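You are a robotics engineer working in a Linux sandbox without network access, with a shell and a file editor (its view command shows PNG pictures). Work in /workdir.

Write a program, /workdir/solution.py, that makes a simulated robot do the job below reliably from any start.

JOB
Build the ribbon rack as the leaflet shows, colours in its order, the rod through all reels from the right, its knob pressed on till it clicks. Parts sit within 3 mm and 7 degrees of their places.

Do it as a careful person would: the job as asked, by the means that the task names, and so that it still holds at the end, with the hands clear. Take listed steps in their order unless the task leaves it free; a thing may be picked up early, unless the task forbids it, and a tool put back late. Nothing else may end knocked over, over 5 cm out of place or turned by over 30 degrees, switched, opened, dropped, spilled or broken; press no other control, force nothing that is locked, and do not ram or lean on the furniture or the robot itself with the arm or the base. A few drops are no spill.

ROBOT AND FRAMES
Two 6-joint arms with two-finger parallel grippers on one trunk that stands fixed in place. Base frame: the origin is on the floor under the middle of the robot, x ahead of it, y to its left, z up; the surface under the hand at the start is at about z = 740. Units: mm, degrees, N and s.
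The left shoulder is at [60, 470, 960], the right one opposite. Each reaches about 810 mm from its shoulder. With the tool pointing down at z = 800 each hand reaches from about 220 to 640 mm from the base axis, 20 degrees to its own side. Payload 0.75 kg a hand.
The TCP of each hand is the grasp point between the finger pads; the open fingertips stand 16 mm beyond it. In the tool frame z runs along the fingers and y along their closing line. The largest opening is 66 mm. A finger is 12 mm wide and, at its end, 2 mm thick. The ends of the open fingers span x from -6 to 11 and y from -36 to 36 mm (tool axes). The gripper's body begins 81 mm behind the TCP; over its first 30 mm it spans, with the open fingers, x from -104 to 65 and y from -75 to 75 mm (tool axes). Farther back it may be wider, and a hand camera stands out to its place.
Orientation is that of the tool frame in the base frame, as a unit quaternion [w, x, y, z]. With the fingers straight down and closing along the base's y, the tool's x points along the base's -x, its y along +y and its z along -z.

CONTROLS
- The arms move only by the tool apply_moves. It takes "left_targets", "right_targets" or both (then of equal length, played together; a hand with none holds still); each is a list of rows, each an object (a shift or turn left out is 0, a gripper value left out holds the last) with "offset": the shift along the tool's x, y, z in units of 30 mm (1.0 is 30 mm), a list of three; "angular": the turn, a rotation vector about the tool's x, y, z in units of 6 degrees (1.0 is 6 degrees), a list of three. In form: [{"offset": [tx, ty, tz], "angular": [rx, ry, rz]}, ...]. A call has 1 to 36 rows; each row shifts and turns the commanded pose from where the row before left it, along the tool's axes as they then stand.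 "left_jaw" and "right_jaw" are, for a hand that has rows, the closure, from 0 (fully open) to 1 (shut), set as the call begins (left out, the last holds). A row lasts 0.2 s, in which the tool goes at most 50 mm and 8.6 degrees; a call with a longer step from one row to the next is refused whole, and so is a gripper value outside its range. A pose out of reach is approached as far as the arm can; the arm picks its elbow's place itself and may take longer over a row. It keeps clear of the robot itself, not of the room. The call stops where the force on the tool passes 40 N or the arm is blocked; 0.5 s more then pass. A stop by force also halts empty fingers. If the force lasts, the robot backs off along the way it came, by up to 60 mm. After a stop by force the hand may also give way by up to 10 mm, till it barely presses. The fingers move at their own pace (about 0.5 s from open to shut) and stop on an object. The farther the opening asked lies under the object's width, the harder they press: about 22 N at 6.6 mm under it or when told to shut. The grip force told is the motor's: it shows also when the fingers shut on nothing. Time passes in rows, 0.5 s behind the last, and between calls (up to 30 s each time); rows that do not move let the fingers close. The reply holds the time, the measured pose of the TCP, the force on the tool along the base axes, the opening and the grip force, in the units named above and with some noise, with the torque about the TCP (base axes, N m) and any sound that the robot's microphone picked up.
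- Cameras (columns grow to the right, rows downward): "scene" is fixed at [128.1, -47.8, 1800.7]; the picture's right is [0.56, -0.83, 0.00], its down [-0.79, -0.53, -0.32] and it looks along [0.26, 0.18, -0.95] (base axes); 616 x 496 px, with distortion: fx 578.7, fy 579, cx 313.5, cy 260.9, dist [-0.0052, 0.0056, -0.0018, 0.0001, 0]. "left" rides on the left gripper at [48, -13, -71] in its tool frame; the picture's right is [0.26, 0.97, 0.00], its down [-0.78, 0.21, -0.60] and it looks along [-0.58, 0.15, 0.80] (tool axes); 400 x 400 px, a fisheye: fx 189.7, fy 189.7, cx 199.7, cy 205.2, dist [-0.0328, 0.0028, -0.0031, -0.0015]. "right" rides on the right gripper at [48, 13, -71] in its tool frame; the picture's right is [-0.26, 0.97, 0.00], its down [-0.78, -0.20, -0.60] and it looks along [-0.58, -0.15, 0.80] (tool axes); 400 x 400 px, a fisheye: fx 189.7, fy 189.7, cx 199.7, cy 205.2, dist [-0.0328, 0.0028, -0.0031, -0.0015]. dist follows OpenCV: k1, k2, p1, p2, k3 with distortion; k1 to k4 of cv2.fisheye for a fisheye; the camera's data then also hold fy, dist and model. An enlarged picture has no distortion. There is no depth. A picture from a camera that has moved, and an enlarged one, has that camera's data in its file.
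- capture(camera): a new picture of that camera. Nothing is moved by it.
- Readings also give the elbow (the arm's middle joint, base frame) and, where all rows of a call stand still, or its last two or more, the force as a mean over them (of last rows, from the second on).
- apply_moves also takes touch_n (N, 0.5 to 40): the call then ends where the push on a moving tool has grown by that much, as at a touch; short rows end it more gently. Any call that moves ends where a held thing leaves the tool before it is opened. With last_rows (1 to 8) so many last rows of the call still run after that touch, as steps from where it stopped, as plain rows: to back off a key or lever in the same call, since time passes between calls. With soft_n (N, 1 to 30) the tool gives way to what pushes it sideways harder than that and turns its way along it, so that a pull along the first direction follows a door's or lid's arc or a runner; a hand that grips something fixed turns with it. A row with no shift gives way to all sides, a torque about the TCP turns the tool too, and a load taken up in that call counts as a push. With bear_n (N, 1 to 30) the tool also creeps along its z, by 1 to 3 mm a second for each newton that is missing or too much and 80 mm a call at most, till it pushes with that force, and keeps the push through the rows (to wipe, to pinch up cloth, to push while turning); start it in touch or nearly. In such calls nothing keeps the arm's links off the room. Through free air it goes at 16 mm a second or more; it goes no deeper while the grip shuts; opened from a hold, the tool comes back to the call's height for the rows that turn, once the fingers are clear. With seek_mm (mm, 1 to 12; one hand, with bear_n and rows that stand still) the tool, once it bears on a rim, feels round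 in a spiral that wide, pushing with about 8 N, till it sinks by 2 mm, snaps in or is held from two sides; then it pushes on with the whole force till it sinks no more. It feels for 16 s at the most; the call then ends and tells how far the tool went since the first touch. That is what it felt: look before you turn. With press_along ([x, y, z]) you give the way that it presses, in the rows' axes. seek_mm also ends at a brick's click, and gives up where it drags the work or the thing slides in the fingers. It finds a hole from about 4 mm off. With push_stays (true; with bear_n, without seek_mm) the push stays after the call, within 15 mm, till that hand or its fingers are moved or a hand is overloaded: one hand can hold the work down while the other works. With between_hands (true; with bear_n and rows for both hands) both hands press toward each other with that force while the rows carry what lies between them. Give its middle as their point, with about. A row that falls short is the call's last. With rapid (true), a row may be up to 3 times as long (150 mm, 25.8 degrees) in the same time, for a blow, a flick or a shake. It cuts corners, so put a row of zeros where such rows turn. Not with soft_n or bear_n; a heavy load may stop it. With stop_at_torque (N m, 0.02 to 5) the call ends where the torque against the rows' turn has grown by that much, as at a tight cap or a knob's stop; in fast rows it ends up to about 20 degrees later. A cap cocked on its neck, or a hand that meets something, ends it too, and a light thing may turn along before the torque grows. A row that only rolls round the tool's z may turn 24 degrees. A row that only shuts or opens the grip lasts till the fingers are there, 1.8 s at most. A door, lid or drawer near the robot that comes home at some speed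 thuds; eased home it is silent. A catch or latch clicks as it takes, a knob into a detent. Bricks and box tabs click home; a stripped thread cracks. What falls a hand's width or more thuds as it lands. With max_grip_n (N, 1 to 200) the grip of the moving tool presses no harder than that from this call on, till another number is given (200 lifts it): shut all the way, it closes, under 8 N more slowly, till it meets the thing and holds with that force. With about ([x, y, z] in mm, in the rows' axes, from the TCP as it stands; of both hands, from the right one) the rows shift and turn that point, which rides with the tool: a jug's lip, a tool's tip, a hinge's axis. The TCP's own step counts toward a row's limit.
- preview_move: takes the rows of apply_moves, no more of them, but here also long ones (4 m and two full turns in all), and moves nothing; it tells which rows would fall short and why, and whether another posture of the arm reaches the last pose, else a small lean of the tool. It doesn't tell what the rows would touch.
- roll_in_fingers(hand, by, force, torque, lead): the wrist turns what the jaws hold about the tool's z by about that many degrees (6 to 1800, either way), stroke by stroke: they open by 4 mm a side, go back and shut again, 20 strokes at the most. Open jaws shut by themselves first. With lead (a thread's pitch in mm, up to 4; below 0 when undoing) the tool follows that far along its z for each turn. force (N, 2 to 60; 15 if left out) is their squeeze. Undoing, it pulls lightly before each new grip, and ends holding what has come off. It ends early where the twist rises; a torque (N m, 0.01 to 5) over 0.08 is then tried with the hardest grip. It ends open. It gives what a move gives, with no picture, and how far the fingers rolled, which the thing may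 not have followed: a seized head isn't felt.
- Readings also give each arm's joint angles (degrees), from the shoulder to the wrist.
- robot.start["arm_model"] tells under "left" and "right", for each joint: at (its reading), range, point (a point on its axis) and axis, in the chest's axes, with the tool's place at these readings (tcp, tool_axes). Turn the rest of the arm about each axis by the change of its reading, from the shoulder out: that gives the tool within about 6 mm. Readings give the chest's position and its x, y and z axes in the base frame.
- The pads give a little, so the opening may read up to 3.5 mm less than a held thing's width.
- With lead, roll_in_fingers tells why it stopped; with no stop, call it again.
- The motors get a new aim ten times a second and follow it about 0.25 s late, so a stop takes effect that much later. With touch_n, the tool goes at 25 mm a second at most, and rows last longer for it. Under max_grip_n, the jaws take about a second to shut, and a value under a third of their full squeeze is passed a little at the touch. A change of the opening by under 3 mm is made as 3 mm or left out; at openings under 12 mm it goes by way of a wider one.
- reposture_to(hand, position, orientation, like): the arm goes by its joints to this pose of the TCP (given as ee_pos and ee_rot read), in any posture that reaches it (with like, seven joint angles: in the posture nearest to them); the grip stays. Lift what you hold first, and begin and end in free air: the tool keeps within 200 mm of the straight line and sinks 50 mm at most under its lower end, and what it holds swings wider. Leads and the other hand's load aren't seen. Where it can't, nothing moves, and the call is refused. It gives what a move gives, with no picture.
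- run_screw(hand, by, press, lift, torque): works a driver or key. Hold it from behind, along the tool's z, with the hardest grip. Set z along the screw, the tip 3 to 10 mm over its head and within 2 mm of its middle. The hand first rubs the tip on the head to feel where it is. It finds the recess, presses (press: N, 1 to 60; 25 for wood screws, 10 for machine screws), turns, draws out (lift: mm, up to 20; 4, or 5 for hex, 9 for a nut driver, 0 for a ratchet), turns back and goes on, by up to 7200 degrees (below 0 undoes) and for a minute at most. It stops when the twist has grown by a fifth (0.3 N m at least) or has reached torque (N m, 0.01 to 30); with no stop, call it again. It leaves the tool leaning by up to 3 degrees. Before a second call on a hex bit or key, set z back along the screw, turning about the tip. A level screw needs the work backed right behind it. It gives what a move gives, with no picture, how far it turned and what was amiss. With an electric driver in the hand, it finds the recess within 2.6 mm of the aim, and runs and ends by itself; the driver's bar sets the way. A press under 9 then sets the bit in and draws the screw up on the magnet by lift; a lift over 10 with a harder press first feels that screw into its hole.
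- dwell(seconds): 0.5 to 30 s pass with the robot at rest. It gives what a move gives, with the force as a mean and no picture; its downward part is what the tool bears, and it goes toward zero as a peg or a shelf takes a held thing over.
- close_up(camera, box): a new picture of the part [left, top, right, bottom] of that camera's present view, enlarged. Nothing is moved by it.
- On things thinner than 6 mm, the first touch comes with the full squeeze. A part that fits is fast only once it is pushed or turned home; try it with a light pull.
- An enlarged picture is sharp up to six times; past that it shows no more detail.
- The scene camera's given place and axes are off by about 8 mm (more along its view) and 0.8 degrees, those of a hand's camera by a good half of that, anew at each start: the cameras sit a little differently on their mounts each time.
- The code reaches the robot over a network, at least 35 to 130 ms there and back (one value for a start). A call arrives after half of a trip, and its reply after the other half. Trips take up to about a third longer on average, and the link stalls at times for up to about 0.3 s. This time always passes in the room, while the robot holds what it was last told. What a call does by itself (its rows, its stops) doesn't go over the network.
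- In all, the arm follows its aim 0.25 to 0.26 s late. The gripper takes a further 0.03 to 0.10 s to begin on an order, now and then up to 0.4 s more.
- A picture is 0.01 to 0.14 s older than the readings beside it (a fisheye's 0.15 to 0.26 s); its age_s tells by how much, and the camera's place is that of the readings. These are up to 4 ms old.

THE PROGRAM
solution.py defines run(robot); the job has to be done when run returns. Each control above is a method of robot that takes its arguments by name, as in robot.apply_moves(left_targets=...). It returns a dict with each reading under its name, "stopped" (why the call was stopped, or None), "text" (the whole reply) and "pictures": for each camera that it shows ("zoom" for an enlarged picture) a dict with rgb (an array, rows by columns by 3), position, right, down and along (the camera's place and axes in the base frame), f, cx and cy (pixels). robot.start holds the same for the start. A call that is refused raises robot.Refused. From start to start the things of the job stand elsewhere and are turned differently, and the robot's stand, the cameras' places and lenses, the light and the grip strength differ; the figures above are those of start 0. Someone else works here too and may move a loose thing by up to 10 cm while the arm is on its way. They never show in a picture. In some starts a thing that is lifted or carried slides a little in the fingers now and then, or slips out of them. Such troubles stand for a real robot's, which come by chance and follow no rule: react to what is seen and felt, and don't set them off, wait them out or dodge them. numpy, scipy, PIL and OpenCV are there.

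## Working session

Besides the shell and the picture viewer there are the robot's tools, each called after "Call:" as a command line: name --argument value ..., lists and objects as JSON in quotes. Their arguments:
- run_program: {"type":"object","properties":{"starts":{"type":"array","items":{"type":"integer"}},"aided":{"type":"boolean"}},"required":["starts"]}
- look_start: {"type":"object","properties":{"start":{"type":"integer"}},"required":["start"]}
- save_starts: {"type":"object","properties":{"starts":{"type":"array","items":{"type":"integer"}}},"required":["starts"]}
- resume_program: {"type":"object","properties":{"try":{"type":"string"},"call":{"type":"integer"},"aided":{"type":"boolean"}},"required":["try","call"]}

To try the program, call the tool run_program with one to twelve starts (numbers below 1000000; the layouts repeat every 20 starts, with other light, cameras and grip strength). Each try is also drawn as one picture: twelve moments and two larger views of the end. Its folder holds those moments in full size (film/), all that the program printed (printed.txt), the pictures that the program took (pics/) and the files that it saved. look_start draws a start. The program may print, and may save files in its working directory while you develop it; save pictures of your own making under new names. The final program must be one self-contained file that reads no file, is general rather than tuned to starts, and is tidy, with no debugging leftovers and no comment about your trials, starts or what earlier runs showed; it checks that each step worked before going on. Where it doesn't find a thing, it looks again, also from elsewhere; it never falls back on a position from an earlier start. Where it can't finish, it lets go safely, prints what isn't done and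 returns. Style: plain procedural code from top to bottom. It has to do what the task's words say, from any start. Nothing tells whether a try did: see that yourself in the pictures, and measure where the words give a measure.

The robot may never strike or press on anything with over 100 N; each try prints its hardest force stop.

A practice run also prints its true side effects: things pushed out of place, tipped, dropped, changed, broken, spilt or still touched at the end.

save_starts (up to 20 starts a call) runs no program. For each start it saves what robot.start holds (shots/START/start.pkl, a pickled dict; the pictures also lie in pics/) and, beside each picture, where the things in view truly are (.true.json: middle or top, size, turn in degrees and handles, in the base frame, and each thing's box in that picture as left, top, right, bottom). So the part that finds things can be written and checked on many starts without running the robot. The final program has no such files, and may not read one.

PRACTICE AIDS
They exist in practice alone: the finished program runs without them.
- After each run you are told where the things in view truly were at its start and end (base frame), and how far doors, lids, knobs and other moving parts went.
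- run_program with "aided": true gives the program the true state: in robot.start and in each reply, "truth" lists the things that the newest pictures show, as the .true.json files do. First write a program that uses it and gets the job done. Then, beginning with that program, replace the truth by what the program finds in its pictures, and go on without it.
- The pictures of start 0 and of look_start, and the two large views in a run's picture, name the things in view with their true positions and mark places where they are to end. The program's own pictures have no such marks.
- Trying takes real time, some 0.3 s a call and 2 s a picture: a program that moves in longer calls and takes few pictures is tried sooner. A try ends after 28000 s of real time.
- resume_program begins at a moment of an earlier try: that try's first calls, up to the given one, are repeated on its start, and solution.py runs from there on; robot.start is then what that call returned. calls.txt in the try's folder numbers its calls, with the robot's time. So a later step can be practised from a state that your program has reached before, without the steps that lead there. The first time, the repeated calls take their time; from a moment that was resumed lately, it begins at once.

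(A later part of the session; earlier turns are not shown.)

Call:
run_program --starts '[0,1,2,3,4,5,6,7,9,10,13,14]'

```text
start 0: the program ran to its end; ended at 951 s after 409 calls; force stops 0; side effects: none; picture: runs/022_start0/film.png
truly, at the start (base frame, mm): ribbon rack base middle [445.0, 25.0, 752.0], turned 164.0 degrees; rack end middle [430.0, 492.0, 784.0], turned -81.0 degrees; rack divider middle [436.0, 453.0, 783.0], turned -81.0 degrees; rack divider middle [443.0, 413.0, 783.0], turned -81.0 degrees; rack divider middle [449.0, 374.0, 783.0], turned -81.0 degrees; rack divider middle [455.0, 334.0, 783.0], turned -81.0 degrees; rack end middle [461.0, 295.0, 784.0], turned -81.0 degrees; red satin reel middle [292.0, 263.0, 778.0], turned 82.0 degrees; yellow satin reel middle [314.0, 424.0, 778.0], turned 82.0 degrees; green satin reel middle [285.0, 210.0, 778.0], turned 83.0 degrees; blue satin reel middle [307.0, 370.0, 778.0], turned 82.0 degrees; purple satin reel middle [300.0, 317.0, 778.0], turned 82.0 degrees; reel rod middle [370.0, -266.0, 760.0], turned 29.0 degrees; guide bar middle [454.0, -126.0, 746.0], turned 173.0 degrees; rod knob middle [291.0, 123.0, 750.0], turned 3.0 degrees; slotted stand middle [446.0, 393.0, 750.0], turned -81.0 degrees
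truly, at the end (base frame, mm): ribbon rack base middle [424.0, 51.0, 752.0], turned -102.0 degrees; rack end middle [440.0, 129.0, 786.0], turned -102.0 degrees; rack divider middle [424.0, 5.0, 785.0], turned -102.0 degrees; rack divider middle [430.0, 34.0, 785.0], turned -102.0 degrees; rack divider middle [437.0, 64.0, 785.0], turned -102.0 degrees; rack divider middle [443.0, 95.0, 785.0], turned -102.0 degrees; rack end middle [407.0, -26.0, 786.0], turned -102.0 degrees; red satin reel middle [446.0, 109.0, 789.0], turned -12.0 degrees; yellow satin reel middle [440.0, 80.0, 789.0], turned -13.0 degrees; green satin reel middle [433.0, 51.0, 789.0], turned -13.0 degrees; blue satin reel middle [427.0, 20.0, 789.0], turned 169.0 degrees; purple satin reel middle [420.0, -10.0, 789.0], turned 168.0 degrees; reel rod middle [433.0, 47.0, 792.0], turned -6.0 degrees; guide bar middle [392.0, 59.0, 818.0], turned -102.0 degrees; rod knob middle [454.0, 142.0, 792.0], turned 167.0 degrees; reel cradle middle [299.0, 317.0, 747.0], turned -97.0 degrees
[315] Trouble while pressing the knob on: the knob is not where it was
[409] The rack is built.
calls 409

start 1: the program did not end by itself; ended at 48 s after 17 calls; force stops 0; side effects: none; picture: runs/022_start1/film.png
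truly, at the start (base frame, mm): ribbon rack base middle [331.0, -23.0, 752.0], turned 168.0 degrees; rack end middle [518.0, 297.0, 784.0], turned -109.0 degrees; rack divider middle [505.0, 259.0, 783.0], turned -109.0 degrees; rack divider middle [491.0, 221.0, 783.0], turned -109.0 degrees; rack divider middle [478.0, 184.0, 783.0], turned -109.0 degrees; rack divider middle [465.0, 146.0, 783.0], turned -109.0 degrees; rack end middle [452.0, 108.0, 784.0], turned -109.0 degrees; red satin reel middle [297.0, 277.0, 778.0], turned 100.0 degrees; yellow satin reel middle [269.0, 437.0, 778.0], turned 100.0 degrees; green satin reel middle [307.0, 224.0, 778.0], turned 100.0 degrees; blue satin reel middle [279.0, 384.0, 778.0], turned 100.0 degrees; purple satin reel middle [288.0, 331.0, 778.0], turned 100.0 degrees; reel rod middle [371.0, -322.0, 760.0], turned -20.0 degrees; guide bar middle [332.0, -263.0, 762.0], turned -109.0 degrees; rod knob middle [306.0, 129.0, 750.0], turned -157.0 degrees; slotted stand middle [485.0, 202.0, 750.0], turned -109.0 degrees
truly, at the end (base frame, mm): ribbon rack base middle [331.0, -23.0, 752.0], turned 168.0 degrees; rack end middle [518.0, 297.0, 784.0], turned -109.0 degrees; rack divider middle [505.0, 259.0, 783.0], turned -109.0 degrees; rack divider middle [491.0, 221.0, 783.0], turned -109.0 degrees; rack divider middle [478.0, 184.0, 783.0], turned -109.0 degrees; rack divider middle [465.0, 146.0, 783.0], turned -109.0 degrees; rack end middle [452.0, 108.0, 784.0], turned -109.0 degrees; red satin reel middle [297.0, 277.0, 778.0], turned 100.0 degrees; yellow satin reel middle [269.0, 437.0, 778.0], turned 100.0 degrees; green satin reel middle [307.0, 224.0, 778.0], turned 100.0 degrees; blue satin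 reel middle [279.0, 384.0, 778.0], turned 100.0 degrees; purple satin reel middle [288.0, 331.0, 778.0], turned 100.0 degrees; reel rod middle [371.0, -322.0, 760.0], turned -20.0 degrees; guide bar middle [332.0, -263.0, 762.0], turned -109.0 degrees; rod knob middle [306.0, 129.0, 750.0], turned -157.0 degrees; reel cradle middle [288.0, 331.0, 747.0], turned -80.0 degrees
[12] Trouble while finding the parts: the ribbons' colours cannot be made out

start 2: the program ran to its end; ended at 888 s after 378 calls; force stops 0; side effects: none; picture: runs/022_start2/film.png
truly, at the start (base frame, mm): ribbon rack base middle [387.0, -14.0, 752.0], turned 71.0 degrees; rack end middle [444.0, 373.0, 784.0], turned -91.0 degrees; rack divider middle [443.0, 333.0, 783.0], turned -91.0 degrees; rack divider middle [442.0, 293.0, 783.0], turned -91.0 degrees; rack divider middle [441.0, 253.0, 783.0], turned -91.0 degrees; rack divider middle [440.0, 213.0, 783.0], turned -91.0 degrees; rack end middle [439.0, 173.0, 784.0], turned -91.0 degrees; red satin reel middle [259.0, 262.0, 778.0], turned 89.0 degrees; yellow satin reel middle [263.0, 424.0, 778.0], turned 88.0 degrees; green satin reel middle [258.0, 208.0, 778.0], turned 89.0 degrees; blue satin reel middle [262.0, 370.0, 778.0], turned 88.0 degrees; purple satin reel middle [260.0, 316.0, 778.0], turned 89.0 degrees; reel rod middle [280.0, -262.0, 760.0], turned 25.0 degrees; guide bar middle [437.0, -217.0, 746.0], turned 155.0 degrees; rod knob middle [355.0, 243.0, 750.0], turned -52.0 degrees; slotted stand middle [442.0, 273.0, 750.0], turned -91.0 degrees
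truly, at the end (base frame, mm): ribbon rack base middle [379.0, -9.0, 752.0], turned -104.0 degrees; rack end middle [399.0, 67.0, 786.0], turned -104.0 degrees; rack divider middle [378.0, -57.0, 785.0], turned -104.0 degrees; rack divider middle [386.0, -27.0, 785.0], turned -104.0 degrees; rack divider middle [393.0, 3.0, 785.0], turned -104.0 degrees; rack divider middle [401.0, 32.0, 785.0], turned -104.0 degrees; rack end middle [360.0, -87.0, 786.0], turned -104.0 degrees; red satin reel middle [405.0, 46.0, 789.0], turned 163.0 degrees; yellow satin reel middle [398.0, 16.0, 789.0], turned 163.0 degrees; green satin reel middle [390.0, -13.0, 789.0], turned 164.0 degrees; blue satin reel middle [382.0, -42.0, 789.0], turned 164.0 degrees; purple satin reel middle [375.0, -73.0, 789.0], turned 164.0 degrees; reel rod middle [390.0, -14.0, 792.0], turned 171.0 degrees; guide bar middle [349.0, 0.0, 818.0], turned -104.0 degrees; rod knob middle [414.0, 80.0, 792.0], turned -14.0 degrees; reel cradle middle [259.0, 316.0, 747.0], turned -91.0 degrees
[377] The reel 0 seems to sit 5.0 mm from its place.
[377] The knob seems to sit 4.0 mm from its place.
[378] The rack is built.
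calls 378

start 3: the program ran to its end; ended at 803 s after 512 calls; force stops 0; side effects: none; picture: runs/022_start3/film.png
truly, at the start (base frame, mm): ribbon rack base middle [501.0, 16.0, 752.0], turned -12.0 degrees; rack end middle [477.0, 382.0, 784.0], turned -73.0 degrees; rack divider middle [489.0, 344.0, 783.0], turned -73.0 degrees; rack divider middle [500.0, 306.0, 783.0], turned -73.0 degrees; rack divider middle [512.0, 267.0, 783.0], turned -73.0 degrees; rack divider middle [523.0, 229.0, 783.0], turned -73.0 degrees; rack end middle [535.0, 191.0, 784.0], turned -73.0 degrees; red satin reel middle [316.0, 304.0, 778.0], turned 89.0 degrees; yellow satin reel middle [318.0, 466.0, 778.0], turned 89.0 degrees; green satin reel middle [315.0, 250.0, 778.0], turned 89.0 degrees; blue satin reel middle [317.0, 412.0, 778.0], turned 89.0 degrees; purple satin reel middle [316.0, 358.0, 778.0], turned 89.0 degrees; reel rod middle [328.0, -239.0, 760.0], turned -7.0 degrees; guide bar middle [443.0, -246.0, 746.0], turned -74.0 degrees; rod knob middle [259.0, 106.0, 750.0], turned 84.0 degrees; rod rest middle [297.0, -249.0, 751.0], turned -96.0 degrees
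truly, at the end (base frame, mm): ribbon rack base middle [450.0, 33.0, 752.0], turned -98.0 degrees; rack end middle [460.0, 113.0, 786.0], turned -98.0 degrees; rack divider middle [453.0, -14.0, 785.0], turned -98.0 degrees; rack divider middle [457.0, 16.0, 785.0], turned -98.0 degrees; rack divider middle [461.0, 47.0, 785.0], turned -98.0 degrees; rack divider middle [465.0, 78.0, 785.0], turned -98.0 degrees; rack end middle [439.0, -46.0, 786.0], turned -98.0 degrees; red satin reel middle [467.0, 93.0, 789.0], turned 172.0 degrees; yellow satin reel middle [463.0, 63.0, 789.0], turned 172.0 degrees; green satin reel middle [459.0, 33.0, 789.0], turned 172.0 degrees; blue satin reel middle [455.0, 2.0, 789.0], turned 172.0 degrees; purple satin reel middle [450.0, -29.0, 789.0], turned 172.0 degrees; reel rod middle [458.0, 30.0, 792.0], turned -8.0 degrees; guide bar middle [418.0, 39.0, 818.0], turned 82.0 degrees; rod knob middle [472.0, 126.0, 792.0], turned -8.0 degrees; reel cradle middle [315.0, 358.0, 747.0], turned -91.0 degrees
[374] Trouble while laying the bar: the bar does not lie in its place
[400] Trouble while laying the bar: the bar does not lie in its place
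[421] Trouble while laying the bar: the bar does not lie in its place
[442] Trouble while laying the bar: the bar does not lie in its place
[473] Trouble while laying the bar: the bar does not lie in its place
[511] The reel 0 seems to sit 3.0 mm from its place.
[512] The rack is built.
calls 512

start 4: the program ran to its end; ended at 1492 s after 793 calls; force stops 0; side effects: none; picture: runs/022_start4/film.png
truly, at the start (base frame, mm): ribbon rack base middle [498.0, -14.0, 752.0], turned -107.0 degrees; rack end middle [591.0, 424.0, 784.0], turned -109.0 degrees; rack divider middle [578.0, 386.0, 783.0], turned -109.0 degrees; rack divider middle [565.0, 348.0, 783.0], turned -109.0 degrees; rack divider middle [552.0, 310.0, 783.0], turned -109.0 degrees; rack divider middle [539.0, 272.0, 783.0], turned -109.0 degrees; rack end middle [526.0, 234.0, 784.0], turned -109.0 degrees; red satin reel middle [338.0, 257.0, 778.0], turned 72.0 degrees; yellow satin reel middle [389.0, 411.0, 778.0], turned 71.0 degrees; green satin reel middle [321.0, 206.0, 778.0], turned 72.0 degrees; blue satin reel middle [372.0, 359.0, 778.0], turned 71.0 degrees; purple satin reel middle [355.0, 308.0, 778.0], turned 71.0 degrees; reel rod middle [387.0, -273.0, 760.0], turned 3.0 degrees; guide bar middle [486.0, -315.0, 746.0], turned 104.0 degrees; rod knob middle [370.0, 9.0, 750.0], turned -137.0 degrees; slotted stand middle [559.0, 329.0, 750.0], turned -109.0 degrees
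truly, at the end (base frame, mm): ribbon rack base middle [467.0, 35.0, 752.0], turned -99.0 degrees; rack end middle [480.0, 114.0, 786.0], turned -99.0 degrees; rack divider middle [469.0, -12.0, 785.0], turned -99.0 degrees; rack divider middle [474.0, 18.0, 785.0], turned -99.0 degrees; rack divider middle [479.0, 49.0, 785.0], turned -99.0 degrees; rack divider middle [484.0, 79.0, 785.0], turned -99.0 degrees; rack end middle [454.0, -44.0, 786.0], turned -99.0 degrees; red satin reel middle [487.0, 96.0, 789.0], turned -9.0 degrees; yellow satin reel middle [482.0, 65.0, 789.0], turned -10.0 degrees; green satin reel middle [477.0, 35.0, 789.0], turned -9.0 degrees; blue satin reel middle [471.0, 4.0, 789.0], turned 170.0 degrees; purple satin reel middle [466.0, -28.0, 789.0], turned 171.0 degrees; reel rod middle [476.0, 31.0, 792.0], turned -10.0 degrees; guide bar middle [436.0, 43.0, 818.0], turned -99.0 degrees; rod knob middle [492.0, 127.0, 792.0], turned -10.0 degrees; reel cradle middle [356.0, 308.0, 747.0], turned -108.0 degrees
[174] Trouble while setting in the reel 0: stopped in row 11 (left hand): the held thing left the tool; the commanded pose is now the me
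[175] Trouble while setting in the reel 0: the reel 0 has slipped out of the fingers
[390] Trouble while laying the bar: the bar does not lie in its place
[421] Trouble while laying the bar: the bar does not lie in its place
[442] Trouble while laying the bar: the bar does not lie in its place
[464] Trouble while laying the bar: the bar does not lie in its place
[493] Trouble while laying the bar: the bar does not lie in its place
[515] Trouble while laying the bar: the bar does not lie in its place
[537] Trouble while laying the bar: the bar does not lie in its place
[563] Trouble while laying the bar: the bar does not lie in its place
[586] Trouble while laying the bar: the bar does not lie in its place
[606] Trouble while laying the bar: the bar does not lie in its place
[626] Trouble while laying the bar: the bar does not lie in its place
[651] Trouble while laying the bar: the bar does not lie in its place
[670] Trouble while laying the bar: the bar does not lie in its place
[691] Trouble while laying the bar: the bar does not lie in its place
[715] Trouble while laying the bar: the bar does not lie in its place
[742] Trouble while laying the bar: the bar does not lie in its place
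[770] Trouble while laying the bar: the bar does not lie in its place
[790] Trouble while laying the bar: the bar does not lie in its place
[793] Not done: laying the bar, looking the rack over.
calls 793

start 5: the program ran to its end; ended at 896 s after 379 calls; force stops 0; side effects: none; picture: runs/022_start5/film.png
truly, at the start (base frame, mm): ribbon rack base middle [449.0, -22.0, 752.0], turned 100.0 degrees; rack end middle [542.0, 344.0, 784.0], turned -81.0 degrees; rack divider middle [549.0, 305.0, 783.0], turned -81.0 degrees; rack divider middle [555.0, 265.0, 783.0], turned -81.0 degrees; rack divider middle [561.0, 226.0, 783.0], turned -81.0 degrees; rack divider middle [568.0, 187.0, 783.0], turned -81.0 degrees; rack end middle [574.0, 147.0, 784.0], turned -81.0 degrees; red satin reel middle [382.0, 274.0, 778.0], turned 75.0 degrees; yellow satin reel middle [423.0, 431.0, 778.0], turned 75.0 degrees; green satin reel middle [368.0, 222.0, 778.0], turned 76.0 degrees; blue satin reel middle [409.0, 378.0, 778.0], turned 75.0 degrees; purple satin reel middle [396.0, 326.0, 778.0], turned 75.0 degrees; reel rod middle [444.0, -322.0, 760.0], turned -1.0 degrees; guide bar middle [384.0, -335.0, 762.0], turned -90.0 degrees; rod knob middle [303.0, 102.0, 750.0], turned 42.0 degrees; reel cradle middle [396.0, 326.0, 747.0], turned -105.0 degrees
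truly, at the end (base frame, mm): ribbon rack base middle [411.0, -20.0, 752.0], turned -106.0 degrees; rack end middle [432.0, 55.0, 786.0], turned -106.0 degrees; rack divider middle [408.0, -68.0, 785.0], turned -106.0 degrees; rack divider middle [416.0, -38.0, 785.0], turned -106.0 degrees; rack divider middle [425.0, -9.0, 785.0], turned -106.0 degrees; rack divider middle [433.0, 20.0, 785.0], turned -106.0 degrees; rack end middle [389.0, -97.0, 786.0], turned -106.0 degrees; red satin reel middle [437.0, 34.0, 790.0], turned -8.0 degrees; yellow satin reel middle [429.0, 5.0, 789.0], turned -15.0 degrees; green satin reel middle [421.0, -24.0, 789.0], turned -15.0 degrees; blue satin reel middle [412.0, -53.0, 789.0], turned -15.0 degrees; purple satin reel middle [404.0, -83.0, 789.0], turned -15.0 degrees; reel rod middle [420.0, -27.0, 792.0], turned -31.0 degrees; guide bar middle [380.0, -13.0, 818.0], turned -106.0 degrees; rod knob middle [446.0, 67.0, 792.0], turned -16.0 degrees; rod rest middle [414.0, -335.0, 751.0], turned -90.0 degrees
[37] Trouble while laying the base: stopped in row 14 (right hand): the held thing left the tool; the commanded pose is now the measure
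[39] Trouble while laying the base: the base has slipped out of the fingers
[378] The reel 0 seems to sit 4.2 mm from its place.
[378] The knob seems to sit 11.0 mm from its place.
[379] The rack is built.
calls 379

start 6: the program ran to its end; ended at 783 s after 337 calls; force stops 0; side effects: none; picture: runs/022_start6/film.png
truly, at the start (base frame, mm): ribbon rack base middle [453.0, -69.0, 752.0], turned 70.0 degrees; rack end middle [486.0, 320.0, 784.0], turned -84.0 degrees; rack divider middle [491.0, 280.0, 783.0], turned -84.0 degrees; rack divider middle [495.0, 240.0, 783.0], turned -84.0 degrees; rack divider middle [500.0, 201.0, 783.0], turned -84.0 degrees; rack divider middle [504.0, 161.0, 783.0], turned -84.0 degrees; rack end middle [508.0, 121.0, 784.0], turned -84.0 degrees; red satin reel middle [229.0, 98.0, 778.0], turned 90.0 degrees; yellow satin reel middle [229.0, 260.0, 778.0], turned 90.0 degrees; green satin reel middle [229.0, 44.0, 778.0], turned 90.0 degrees; blue satin reel middle [229.0, 206.0, 778.0], turned 90.0 degrees; purple satin reel middle [229.0, 152.0, 778.0], turned 90.0 degrees; reel rod middle [325.0, -342.0, 760.0], turned -8.0 degrees; guide bar middle [285.0, -191.0, 746.0], turned -103.0 degrees; rod knob middle [299.0, -3.0, 750.0], turned -119.0 degrees; rod rest middle [294.0, -351.0, 751.0], turned -97.0 degrees
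truly, at the end (base frame, mm): ribbon rack base middle [381.0, 45.0, 752.0], turned -82.0 degrees; rack end middle [369.0, 124.0, 786.0], turned -82.0 degrees; rack divider middle [398.0, 0.0, 785.0], turned -82.0 degrees; rack divider middle [393.0, 31.0, 785.0], turned -82.0 degrees; rack divider middle [389.0, 62.0, 785.0], turned -82.0 degrees; rack divider middle [384.0, 92.0, 785.0], turned -82.0 degrees; rack end middle [393.0, -34.0, 786.0], turned -82.0 degrees; red satin reel middle [382.0, 108.0, 789.0], turned 8.0 degrees; yellow satin reel middle [387.0, 77.0, 789.0], turned 8.0 degrees; green satin reel middle [391.0, 47.0, 789.0], turned 8.0 degrees; blue satin reel middle [396.0, 16.0, 789.0], turned 8.0 degrees; purple satin reel middle [400.0, -16.0, 789.0], turned 8.0 degrees; reel rod middle [359.0, -285.0, 748.0], turned 179.0 degrees; guide bar middle [285.0, -191.0, 746.0], turned -103.0 degrees; rod knob middle [299.0, -3.0, 750.0], turned -119.0 degrees; rod rest middle [294.0, -351.0, 751.0], turned -97.0 degrees
[287] Trouble while threading the rod: stopped in row 8 (right hand): the held thing left the tool; the commanded pose is now the measur
[289] Trouble while threading the rod: the rod has slipped out of the fingers
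[299] Trouble while threading the rod: no hand can lay the rod where it is handy
[302] Trouble while threading the rod: no hand can lay the rod where it is handy
[304] Trouble while threading the rod: no hand can lay the rod where it is handy
[306] Trouble while threading the rod: no hand can lay the rod where it is handy
[308] Trouble while threading the rod: no hand can lay the rod where it is handy
[310] Trouble while threading the rod: no hand can lay the rod where it is handy
[312] Trouble while threading the rod: no hand can lay the rod where it is handy
[314] Trouble while threading the rod: no hand can lay the rod where it is handy
[316] Trouble while threading the rod: no hand can lay the rod where it is handy
[318] Trouble while threading the rod: no hand can lay the rod where it is handy
[320] Trouble while threading the rod: no hand can lay the rod where it is handy
[322] Trouble while threading the rod: no hand can lay the rod where it is handy
[324] Trouble while threading the rod: no hand can lay the rod where it is handy
[326] Trouble while threading the rod: no hand can lay the rod where it is handy
[328] Trouble while threading the rod: no hand can lay the rod where it is handy
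[330] Trouble while threading the rod: no hand can lay the rod where it is handy
[332] Trouble while threading the rod: no hand can lay the rod where it is handy
[334] Trouble while threading the rod: no hand can lay the rod where it is handy
[337] Not done: threading the rod, pressing the knob on, centring the rod, laying the bar, looking the rack over.
calls 337

start 7: the program ran to its end; ended at 331 s after 119 calls; force stops 0; side effects: none; picture: runs/022_start7/film.png
truly, at the start (base frame, mm): ribbon rack base middle [457.0, -72.0, 752.0], turned 11.0 degrees; rack end middle [512.0, 250.0, 784.0], turned -103.0 degrees; rack divider middle [503.0, 211.0, 783.0], turned -103.0 degrees; rack divider middle [494.0, 172.0, 783.0], turned -103.0 degrees; rack divider middle [486.0, 133.0, 783.0], turned -103.0 degrees; rack divider middle [477.0, 94.0, 783.0], turned -103.0 degrees; rack end middle [468.0, 55.0, 784.0], turned -103.0 degrees; red satin reel middle [302.0, 169.0, 778.0], turned 67.0 degrees; yellow satin reel middle [366.0, 318.0, 778.0], turned 67.0 degrees; green satin reel middle [280.0, 120.0, 778.0], turned 67.0 degrees; blue satin reel middle [344.0, 268.0, 778.0], turned 67.0 degrees; purple satin reel middle [323.0, 219.0, 778.0], turned 67.0 degrees; reel rod middle [325.0, -284.0, 760.0], turned -4.0 degrees; guide bar middle [420.0, -332.0, 746.0], turned 79.0 degrees; rod knob middle [267.0, -8.0, 750.0], turned 108.0 degrees; reel cradle middle [323.0, 219.0, 747.0], turned -113.0 degrees
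truly, at the end (base frame, mm): ribbon rack base middle [307.0, -42.0, 752.0], turned -105.0 degrees; rack end middle [512.0, 250.0, 784.0], turned -103.0 degrees; rack divider middle [503.0, 211.0, 783.0], turned -103.0 degrees; rack divider middle [494.0, 172.0, 783.0], turned -103.0 degrees; rack divider middle [486.0, 133.0, 783.0], turned -103.0 degrees; rack divider middle [477.0, 94.0, 783.0], turned -103.0 degrees; rack end middle [468.0, 55.0, 784.0], turned -103.0 degrees; red satin reel middle [302.0, 169.0, 778.0], turned 67.0 degrees; yellow satin reel middle [366.0, 318.0, 778.0], turned 67.0 degrees; green satin reel middle [280.0, 120.0, 778.0], turned 67.0 degrees; blue satin reel middle [344.0, 268.0, 778.0], turned 67.0 degrees; purple satin reel middle [323.0, 219.0, 778.0], turned 67.0 degrees; reel rod middle [325.0, -284.0, 760.0], turned -4.0 degrees; guide bar middle [420.0, -332.0, 746.0], turned 79.0 degrees; rod knob middle [252.0, 335.0, 750.0], turned 131.0 degrees; rod rest middle [294.0, -295.0, 751.0], turned -93.0 degrees
[77] Trouble while laying the base: no hand can bring the base within reach
[80] Trouble while laying the base: no hand can bring the base within reach
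[82] Trouble while laying the base: no hand can bring the base within reach
[84] Trouble while laying the base: no hand can bring the base within reach
[86] Trouble while laying the base: no hand can bring the base within reach
[88] Trouble while laying the base: no hand can bring the base within reach
[90] Trouble while laying the base: no hand can bring the base within reach
[92] Trouble while laying the base: no hand can bring the base within reach
[94] Trouble while laying the base: no hand can bring the base within reach
[96] Trouble while laying the base: no hand can bring the base within reach
[98] Trouble while laying the base: no hand can bring the base within reach
[100] Trouble while laying the base: no hand can bring the base within reach
[102] Trouble while laying the base: no hand can bring the base within reach
[104] Trouble while laying the base: no hand can bring the base within reach
[106] Trouble while laying the base: no hand can bring the base within reach
[108] Trouble while laying the base: no hand can bring the base within reach
[110] Trouble while laying the base: no hand can bring the base within reach
[112] Trouble while laying the base: no hand can bring the base within reach
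[114] Trouble while laying the base: no hand can bring the base within reach
[116] Trouble while laying the base: no hand can bring the base within reach
[119] Not done: laying the base, setting in the end 1, setting in the end 0, setting in the divider 0, setting in the divider 1, setting
calls 119

start 9: the program ran to its end; ended at 913 s after 360 calls; force stops 0; side effects: none; picture: runs/022_start9/film.png
truly, at the start (base frame, mm): ribbon rack base middle [420.0, -39.0, 752.0], turned 121.0 degrees; rack end middle [585.0, 368.0, 784.0], turned -97.0 degrees; rack divider middle [580.0, 328.0, 783.0], turned -97.0 degrees; rack divider middle [575.0, 289.0, 783.0], turned -97.0 degrees; rack divider middle [570.0, 249.0, 783.0], turned -97.0 degrees; rack divider middle [565.0, 209.0, 783.0], turned -97.0 degrees; rack end middle [560.0, 170.0, 784.0], turned -97.0 degrees; red satin reel middle [330.0, 240.0, 778.0], turned 83.0 degrees; yellow satin reel middle [350.0, 401.0, 778.0], turned 83.0 degrees; green satin reel middle [323.0, 186.0, 778.0], turned 83.0 degrees; blue satin reel middle [343.0, 347.0, 778.0], turned 83.0 degrees; purple satin reel middle [336.0, 293.0, 778.0], turned 83.0 degrees; reel rod middle [444.0, -340.0, 760.0], turned -28.0 degrees; guide bar middle [384.0, -325.0, 762.0], turned -117.0 degrees; rod knob middle [459.0, 107.0, 750.0], turned 82.0 degrees; rod rest middle [411.0, -338.0, 751.0], turned -117.0 degrees
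truly, at the end (base frame, mm): ribbon rack base middle [397.0, -30.0, 752.0], turned -113.0 degrees; rack end middle [427.0, 42.0, 786.0], turned -113.0 degrees; rack divider middle [389.0, -77.0, 785.0], turned -113.0 degrees; rack divider middle [401.0, -48.0, 785.0], turned -113.0 degrees; rack divider middle [413.0, -20.0, 785.0], turned -113.0 degrees; rack divider middle [424.0, 8.0, 785.0], turned -113.0 degrees; rack end middle [367.0, -104.0, 786.0], turned -113.0 degrees; red satin reel middle [430.0, 21.0, 790.0], turned -12.0 degrees; yellow satin reel middle [419.0, -6.0, 789.0], turned -22.0 degrees; green satin reel middle [407.0, -35.0, 789.0], turned -22.0 degrees; blue satin reel middle [395.0, -64.0, 789.0], turned -22.0 degrees; purple satin reel middle [383.0, -92.0, 789.0], turned -22.0 degrees; reel rod middle [406.0, -38.0, 792.0], turned -49.0 degrees; guide bar middle [367.0, -20.0, 818.0], turned 68.0 degrees; rod knob middle [443.0, 52.0, 792.0], turned -23.0 degrees; rod rest middle [411.0, -338.0, 751.0], turned -117.0 degrees
[359] The reel 0 seems to sit 3.1 mm from its place.
[359] The knob seems to sit 11.9 mm from its place.
[360] The rack is built.
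calls 360

start 10: the program ran to its end; ended at 911 s after 408 calls; force stops 0; side effects: none; picture: runs/022_start10/film.png
truly, at the start (base frame, mm): ribbon rack base middle [488.0, 31.0, 752.0], turned -134.0 degrees; rack end middle [553.0, 404.0, 784.0], turned -104.0 degrees; rack divider middle [544.0, 365.0, 783.0], turned -104.0 degrees; rack divider middle [534.0, 326.0, 783.0], turned -104.0 degrees; rack divider middle [525.0, 288.0, 783.0], turned -104.0 degrees; rack divider middle [515.0, 249.0, 783.0], turned -104.0 degrees; rack end middle [506.0, 210.0, 784.0], turned -104.0 degrees; red satin reel middle [316.0, 278.0, 778.0], turned 70.0 degrees; yellow satin reel middle [371.0, 431.0, 778.0], turned 70.0 degrees; green satin reel middle [297.0, 228.0, 778.0], turned 70.0 degrees; blue satin reel middle [353.0, 380.0, 778.0], turned 70.0 degrees; purple satin reel middle [334.0, 329.0, 778.0], turned 70.0 degrees; reel rod middle [366.0, -294.0, 760.0], turned -35.0 degrees; guide bar middle [491.0, -221.0, 746.0], turned -92.0 degrees; rod knob middle [326.0, 23.0, 750.0], turned -117.0 degrees; reel cradle middle [334.0, 329.0, 747.0], turned -110.0 degrees
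truly, at the end (base frame, mm): ribbon rack base middle [462.0, 31.0, 752.0], turned -103.0 degrees; rack end middle [481.0, 108.0, 786.0], turned -104.0 degrees; rack divider middle [462.0, -17.0, 785.0], turned -103.0 degrees; rack divider middle [469.0, 13.0, 785.0], turned -103.0 degrees; rack divider middle [476.0, 43.0, 785.0], turned -103.0 degrees; rack divider middle [483.0, 74.0, 785.0], turned -103.0 degrees; rack end middle [444.0, -47.0, 786.0], turned -103.0 degrees; red satin reel middle [487.0, 88.0, 789.0], turned 166.0 degrees; yellow satin reel middle [480.0, 59.0, 789.0], turned 166.0 degrees; green satin reel middle [472.0, 28.0, 789.0], turned 166.0 degrees; blue satin reel middle [465.0, -1.0, 789.0], turned -14.0 degrees; purple satin reel middle [458.0, -31.0, 789.0], turned -14.0 degrees; reel rod middle [472.0, 26.0, 792.0], turned -14.0 degrees; guide bar middle [432.0, 41.0, 818.0], turned -103.0 degrees; rod knob middle [495.0, 120.0, 792.0], turned 166.0 degrees; reel cradle middle [336.0, 329.0, 747.0], turned -110.0 degrees
[378] Trouble while laying the bar: the bar does not lie in its place
[408] The rack is built.
calls 408

start 13: the program ran to its end; ended at 992 s after 421 calls; force stops 0; side effects: none; picture: runs/022_start13/film.png
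truly, at the start (base frame, mm): ribbon rack base middle [386.0, 114.0, 752.0], turned 1.0 degrees; rack end middle [413.0, 487.0, 784.0], turned -84.0 degrees; rack divider middle [417.0, 447.0, 783.0], turned -84.0 degrees; rack divider middle [421.0, 407.0, 783.0], turned -84.0 degrees; rack divider middle [425.0, 367.0, 783.0], turned -84.0 degrees; rack divider middle [429.0, 327.0, 783.0], turned -84.0 degrees; rack end middle [433.0, 287.0, 784.0], turned -84.0 degrees; red satin reel middle [233.0, 278.0, 778.0], turned 81.0 degrees; yellow satin reel middle [259.0, 438.0, 778.0], turned 81.0 degrees; green satin reel middle [224.0, 224.0, 778.0], turned 81.0 degrees; blue satin reel middle [250.0, 384.0, 778.0], turned 81.0 degrees; purple satin reel middle [242.0, 331.0, 778.0], turned 81.0 degrees; reel rod middle [360.0, -223.0, 760.0], turned -19.0 degrees; guide bar middle [320.0, -81.0, 746.0], turned 179.0 degrees; rod knob middle [240.0, 107.0, 750.0], turned -102.0 degrees; slotted stand middle [423.0, 387.0, 750.0], turned -84.0 degrees
truly, at the end (base frame, mm): ribbon rack base middle [370.0, 99.0, 752.0], turned -89.0 degrees; rack end middle [369.0, 179.0, 786.0], turned -89.0 degrees; rack divider middle [380.0, 55.0, 785.0], turned -89.0 degrees; rack divider middle [379.0, 84.0, 785.0], turned -89.0 degrees; rack divider middle [379.0, 115.0, 785.0], turned -89.0 degrees; rack divider middle [379.0, 146.0, 785.0], turned -89.0 degrees; rack end middle [370.0, 20.0, 786.0], turned -89.0 degrees; red satin reel middle [380.0, 160.0, 789.0], turned 1.0 degrees; yellow satin reel middle [380.0, 131.0, 789.0], turned -180.0 degrees; green satin reel middle [380.0, 101.0, 789.0], turned 0.0 degrees; blue satin reel middle [380.0, 70.0, 789.0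], turned 0.0 degrees; purple satin reel middle [380.0, 39.0, 789.0], turned 0.0 degrees; reel rod middle [380.0, 97.0, 792.0], turned 45.0 degrees; guide bar middle [338.0, 101.0, 818.0], turned 91.0 degrees; rod knob middle [379.0, 194.0, 792.0], turned -180.0 degrees; reel cradle middle [241.0, 331.0, 747.0], turned -99.0 degrees
[344] Trouble while laying the bar: the bar is not where it was
[363] Trouble while laying the bar: the bar is not where it was
[381] Trouble while laying the bar: the bar is not where it was
[421] The rack is built.
calls 421

start 14: the program ran to its end; ended at 1145 s after 537 calls; force stops 0; side effects: none; picture: runs/022_start14/film.png
truly, at the start (base frame, mm): ribbon rack base middle [354.0, -127.0, 752.0], turned -138.0 degrees; rack end middle [457.0, 313.0, 784.0], turned -73.0 degrees; rack divider middle [469.0, 275.0, 783.0], turned -73.0 degrees; rack divider middle [481.0, 236.0, 783.0], turned -73.0 degrees; rack divider middle [493.0, 198.0, 783.0], turned -73.0 degrees; rack divider middle [505.0, 160.0, 783.0], turned -73.0 degrees; rack end middle [517.0, 122.0, 784.0], turned -73.0 degrees; red satin reel middle [272.0, 163.0, 778.0], turned 103.0 degrees; yellow satin reel middle [235.0, 320.0, 778.0], turned 103.0 degrees; green satin reel middle [284.0, 110.0, 778.0], turned 103.0 degrees; blue satin reel middle [248.0, 268.0, 778.0], turned 103.0 degrees; purple satin reel middle [260.0, 215.0, 778.0], turned 103.0 degrees; reel rod middle [421.0, -371.0, 760.0], turned 24.0 degrees; guide bar middle [372.0, -409.0, 762.0], turned -65.0 degrees; rod knob middle [359.0, 31.0, 750.0], turned 54.0 degrees; reel cradle middle [260.0, 215.0, 747.0], turned -77.0 degrees
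truly, at the end (base frame, mm): ribbon rack base middle [388.0, -24.0, 752.0], turned -110.0 degrees; rack end middle [415.0, 51.0, 786.0], turned -110.0 degrees; rack divider middle [381.0, -71.0, 785.0], turned -110.0 degrees; rack divider middle [392.0, -42.0, 785.0], turned -110.0 degrees; rack divider middle [402.0, -13.0, 785.0], turned -110.0 degrees; rack divider middle [413.0, 16.0, 785.0], turned -110.0 degrees; rack end middle [361.0, -100.0, 786.0], turned -110.0 degrees; red satin reel middle [418.0, 30.0, 789.0], turned -19.0 degrees; yellow satin reel middle [408.0, 1.0, 789.0], turned 160.0 degrees; green satin reel middle [397.0, -28.0, 789.0], turned -20.0 degrees; blue satin reel middle [387.0, -56.0, 789.0], turned -20.0 degrees; purple satin reel middle [376.0, -85.0, 789.0], turned -20.0 degrees; reel rod middle [397.0, -30.0, 792.0], turned -21.0 degrees; guide bar middle [359.0, -8.0, 818.0], turned 70.0 degrees; rod knob middle [430.0, 61.0, 792.0], turned 160.0 degrees; rod rest middle [399.0, -396.0, 751.0], turned -65.0 degrees
[96] Trouble while setting in the end 0: stopped in row 5 (left hand): the held thing left the tool; the commanded pose is now the meas
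[97] Trouble while setting in the end 0: the end 0 has slipped out of the fingers
[401] Trouble while laying the bar: stopped in row 5 (right hand): the held thing left the tool; the commanded pose is now the measured 
[403] Trouble while laying the bar: the bar has slipped out of the fingers
[450] Trouble while laying the bar: the bar does not go into its notches
[480] Trouble while laying the bar: the bar does not go into its notches
[514] Trouble while laying the bar: the bar does not go into its notches
[536] The knob seems to sit 17.4 mm from its place.
[536] The bar seems to sit 5.8 mm from its place.
[537] The rack is built.
calls 537
```

```bash
cd /workdir/runs/022_start1; ls; ls film pics | head -60; tail -25 log.txt | cut -c1-220; cat printed.txt; ls ../022_start2 | grep -v "^ov_\|^w_"; ls ../022_start2/film; ls ../022_start2/pics | tail -5
```

```text
calls.txt
film
film.png
log.txt
ov_0006_s_0.jpg
ov_0008_s_1.jpg
ov_0009_s_2.jpg
ov_0010_s_3.jpg
ov_0011_s_4.jpg
ov_0012_s_5.jpg
ov_0016_s_6.jpg
pics
printed.txt
solution.py
w_0.pkl
w_12.pkl
w_14.pkl
w_2.pkl
film:
00_0s.png
01_5s.png
02_5s.png
03_11s.png
04_16s.png
05_16s.png
06_26s.png
07_26s.png
08_36s.png
09_48s.png
10_48s.png
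11_48s.png

pics:
000_left.json
000_left.png
000_right.json
000_right.png
000_scene.json
000_scene.png
006_zoom.json
006_zoom.png
007_zoom.json
007_zoom.png
009_zoom.json
009_zoom.png
010_zoom.json
010_zoom.png
012_zoom.json
012_zoom.png
013_zoom.json
013_zoom.png
015_zoom.json
015_zoom.png
016_zoom.json
016_zoom.png
020_zoom.json
020_zoom.png
021_zoom.json
021_zoom.png
022_zoom.json
022_zoom.png
[10]   match scene end 1 n 259 m 0.68 odd 0.4 chg [ 0.1   0.08 -0.01  0.01 -0.23 -0.09] sd [0.48 0.37 0.45 0.13 0.22 0.17] 0.0s
[10]   match scene end 1 n 262 m 0.41 odd 0.7 chg [-0.1  -0.03 -0.22 -0.    0.13 -0.21] sd [0.49 0.38 0.47 0.16 0.25 0.19] 0.1s
[10]   match scene end 1 n 259 m 0.68 odd 0.4 chg [ 0.1   0.08 -0.01  0.01 -0.23 -0.09] sd [0.48 0.37 0.45 0.13 0.22 0.17] 0.1s
[10] FIND cradle
[11]   match scene stand n 441 m 0.58 odd 1.5 chg [ 0.1   0.33  0.02 -0.   -0.04  0.01] sd [0.4  0.37 0.49 0.14 0.12 0.12] 0.1s
[11]   match scene base n 957 m 0.63 odd 0.7 chg [-0.19  0.04  0.08 -0.02  0.01  0.02] sd [0.28 0.66 0.52 0.13 0.13 0.15] 0.2s
[11]   likely 77 [(0.41, [270.0, 385.0, 740.0], -83), (0.4, [270.0, 380.0, 740.0], -83), (0.38, [275.0, 325.0, 740.0], 99)] 39.1s
[12]   match scene cradle n 1629 m 0.62 odd 0.6 chg [ 5.47 -0.04  0.49 -0.03  0.04  1.55] sd [0.58 0.12 0.71 0.16 0.13 0.08] 3.6s
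[12]   match scene cradle n 1633 m 0.62 odd 0.6 chg [-5.48  0.03  0.49  0.03 -0.03  1.55] sd [0.58 0.12 0.71 0.16 0.13 0.08] 1.1s
[12]   match scene cradle n 1630 m 0.62 odd 0.8 chg [25.3  -2.48  0.52 -0.03  0.04  1.55] sd [0.59 0.12 0.73 0.16 0.13 0.08] 1.1s
[12]   match scene cradle n 1630 m 0.62 odd 0.8 chg [-25.3    2.47   0.52   0.03  -0.03   1.55] sd [0.59 0.12 0.73 0.16 0.13 0.08] 1.0s
[12]   match scene cradle n 1630 m 0.62 odd 0.8 chg [25.3  -2.48  0.52 -0.03  0.04  1.55] sd [0.59 0.12 0.73 0.16 0.13 0.08] 1.1s
[12] FOUND cradle scene [270.8 379.4 740.1] yaw -81.5 up [ 0. -0.  1.]
[12] PRINT Trouble while finding the parts: the ribbons' colours cannot be made out
[12] REGROUP
[14] STEP finding the parts
[14] FIND leaflet
[15]   likely 20 [(0.83, [591.0, -9.0, 740.0], -98), (0.73, [601.0, -19.0, 740.0], -98), (0.48, [600.0, -14.0, 740.0], -94)] 3.4s
[16]   match scene leaflet n 190 m 0.80 odd 7.4 chg [-14.91  -7.61   9.01   1.76   0.83   0.59] sd [0.53 0.33 0.35 0.13 0.05 0.06] 2.5s
[16]   match scene leaflet n 190 m 0.80 odd 7.8 chg [-23.6  -18.9    9.02   1.8    0.82   0.58] sd [0.53 0.33 0.35 0.14 0.05 0.06] 0.4s
[16]   match scene leaflet n 190 m 0.80 odd 9.5 chg [-20.45 -16.33   9.03   1.82   0.76  -3.42] sd [0.53 0.33 0.35 0.14 0.05 0.06] 0.4s
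[16]   match scene leaflet n 190 m 0.80 odd 11.0 chg [-18.49 -10.5    9.     1.71   0.89   4.59] sd [0.53 0.33 0.35 0.13 0.05 0.06] 0.3s
[16]   match scene leaflet n 190 m 0.80 odd 7.4 chg [-14.91  -7.61   9.01   1.76   0.83   0.59] sd [0.53 0.33 0.35 0.13 0.05 0.06] 58.0s
[16] FOUND leaflet scene [585.2   6.9 748.9] yaw -97.4 up [-0.01  0.03  1.  ]
[16] FIND base
[12] Trouble while finding the parts: the ribbons' colours cannot be made out
calls.pkl
calls.txt
film
film.png
log.txt
pics
printed.txt
solution.py
00_0s.png
01_34s.png
02_72s.png
03_142s.png
04_207s.png
05_260s.png
06_312s.png
07_386s.png
08_485s.png
09_605s.png
10_748s.png
11_888s.png
413_zoom.png
416_zoom.json
416_zoom.png
419_zoom.json
419_zoom.png
```

```bash
free -m; cat /sys/fs/cgroup/memory.max /sys/fs/cgroup/memory.peak /sys/fs/cgroup/memory.events 2>/dev/null; nproc; dmesg 2>/dev/null | tail -5; cd /workdir/runs; cat 022_start1/calls.txt | tail -8; grep -h "likely" 022_start*/log.txt | awk '{print $3, $NF}' | sort -k2 -n -r | head -20
```

```text
               total        used        free      shared  buff/cache   available
Mem:            3984         361        2967          13         886        3623
Swap:              0           0           0
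2
10 25.8 s close_up
11 27.7 s close_up
12 36.2 s close_up
13 38.5 s reposture_to
14 39.3 s reposture_to
15 39.4 s close_up
16 40.4 s close_up
17 47.6 s close_up
77 315.0s
7028 242.4s
77 166.9s
77 160.7s
77 157.6s
46 137.9s
46 136.4s
77 59.4s
77 45.5s
77 42.4s
71 41.8s
77 40.1s
71 40.1s
77 39.1s
77 37.5s
71 35.2s
71 34.1s
71 34.0s
77 33.6s
71 33.3s
```

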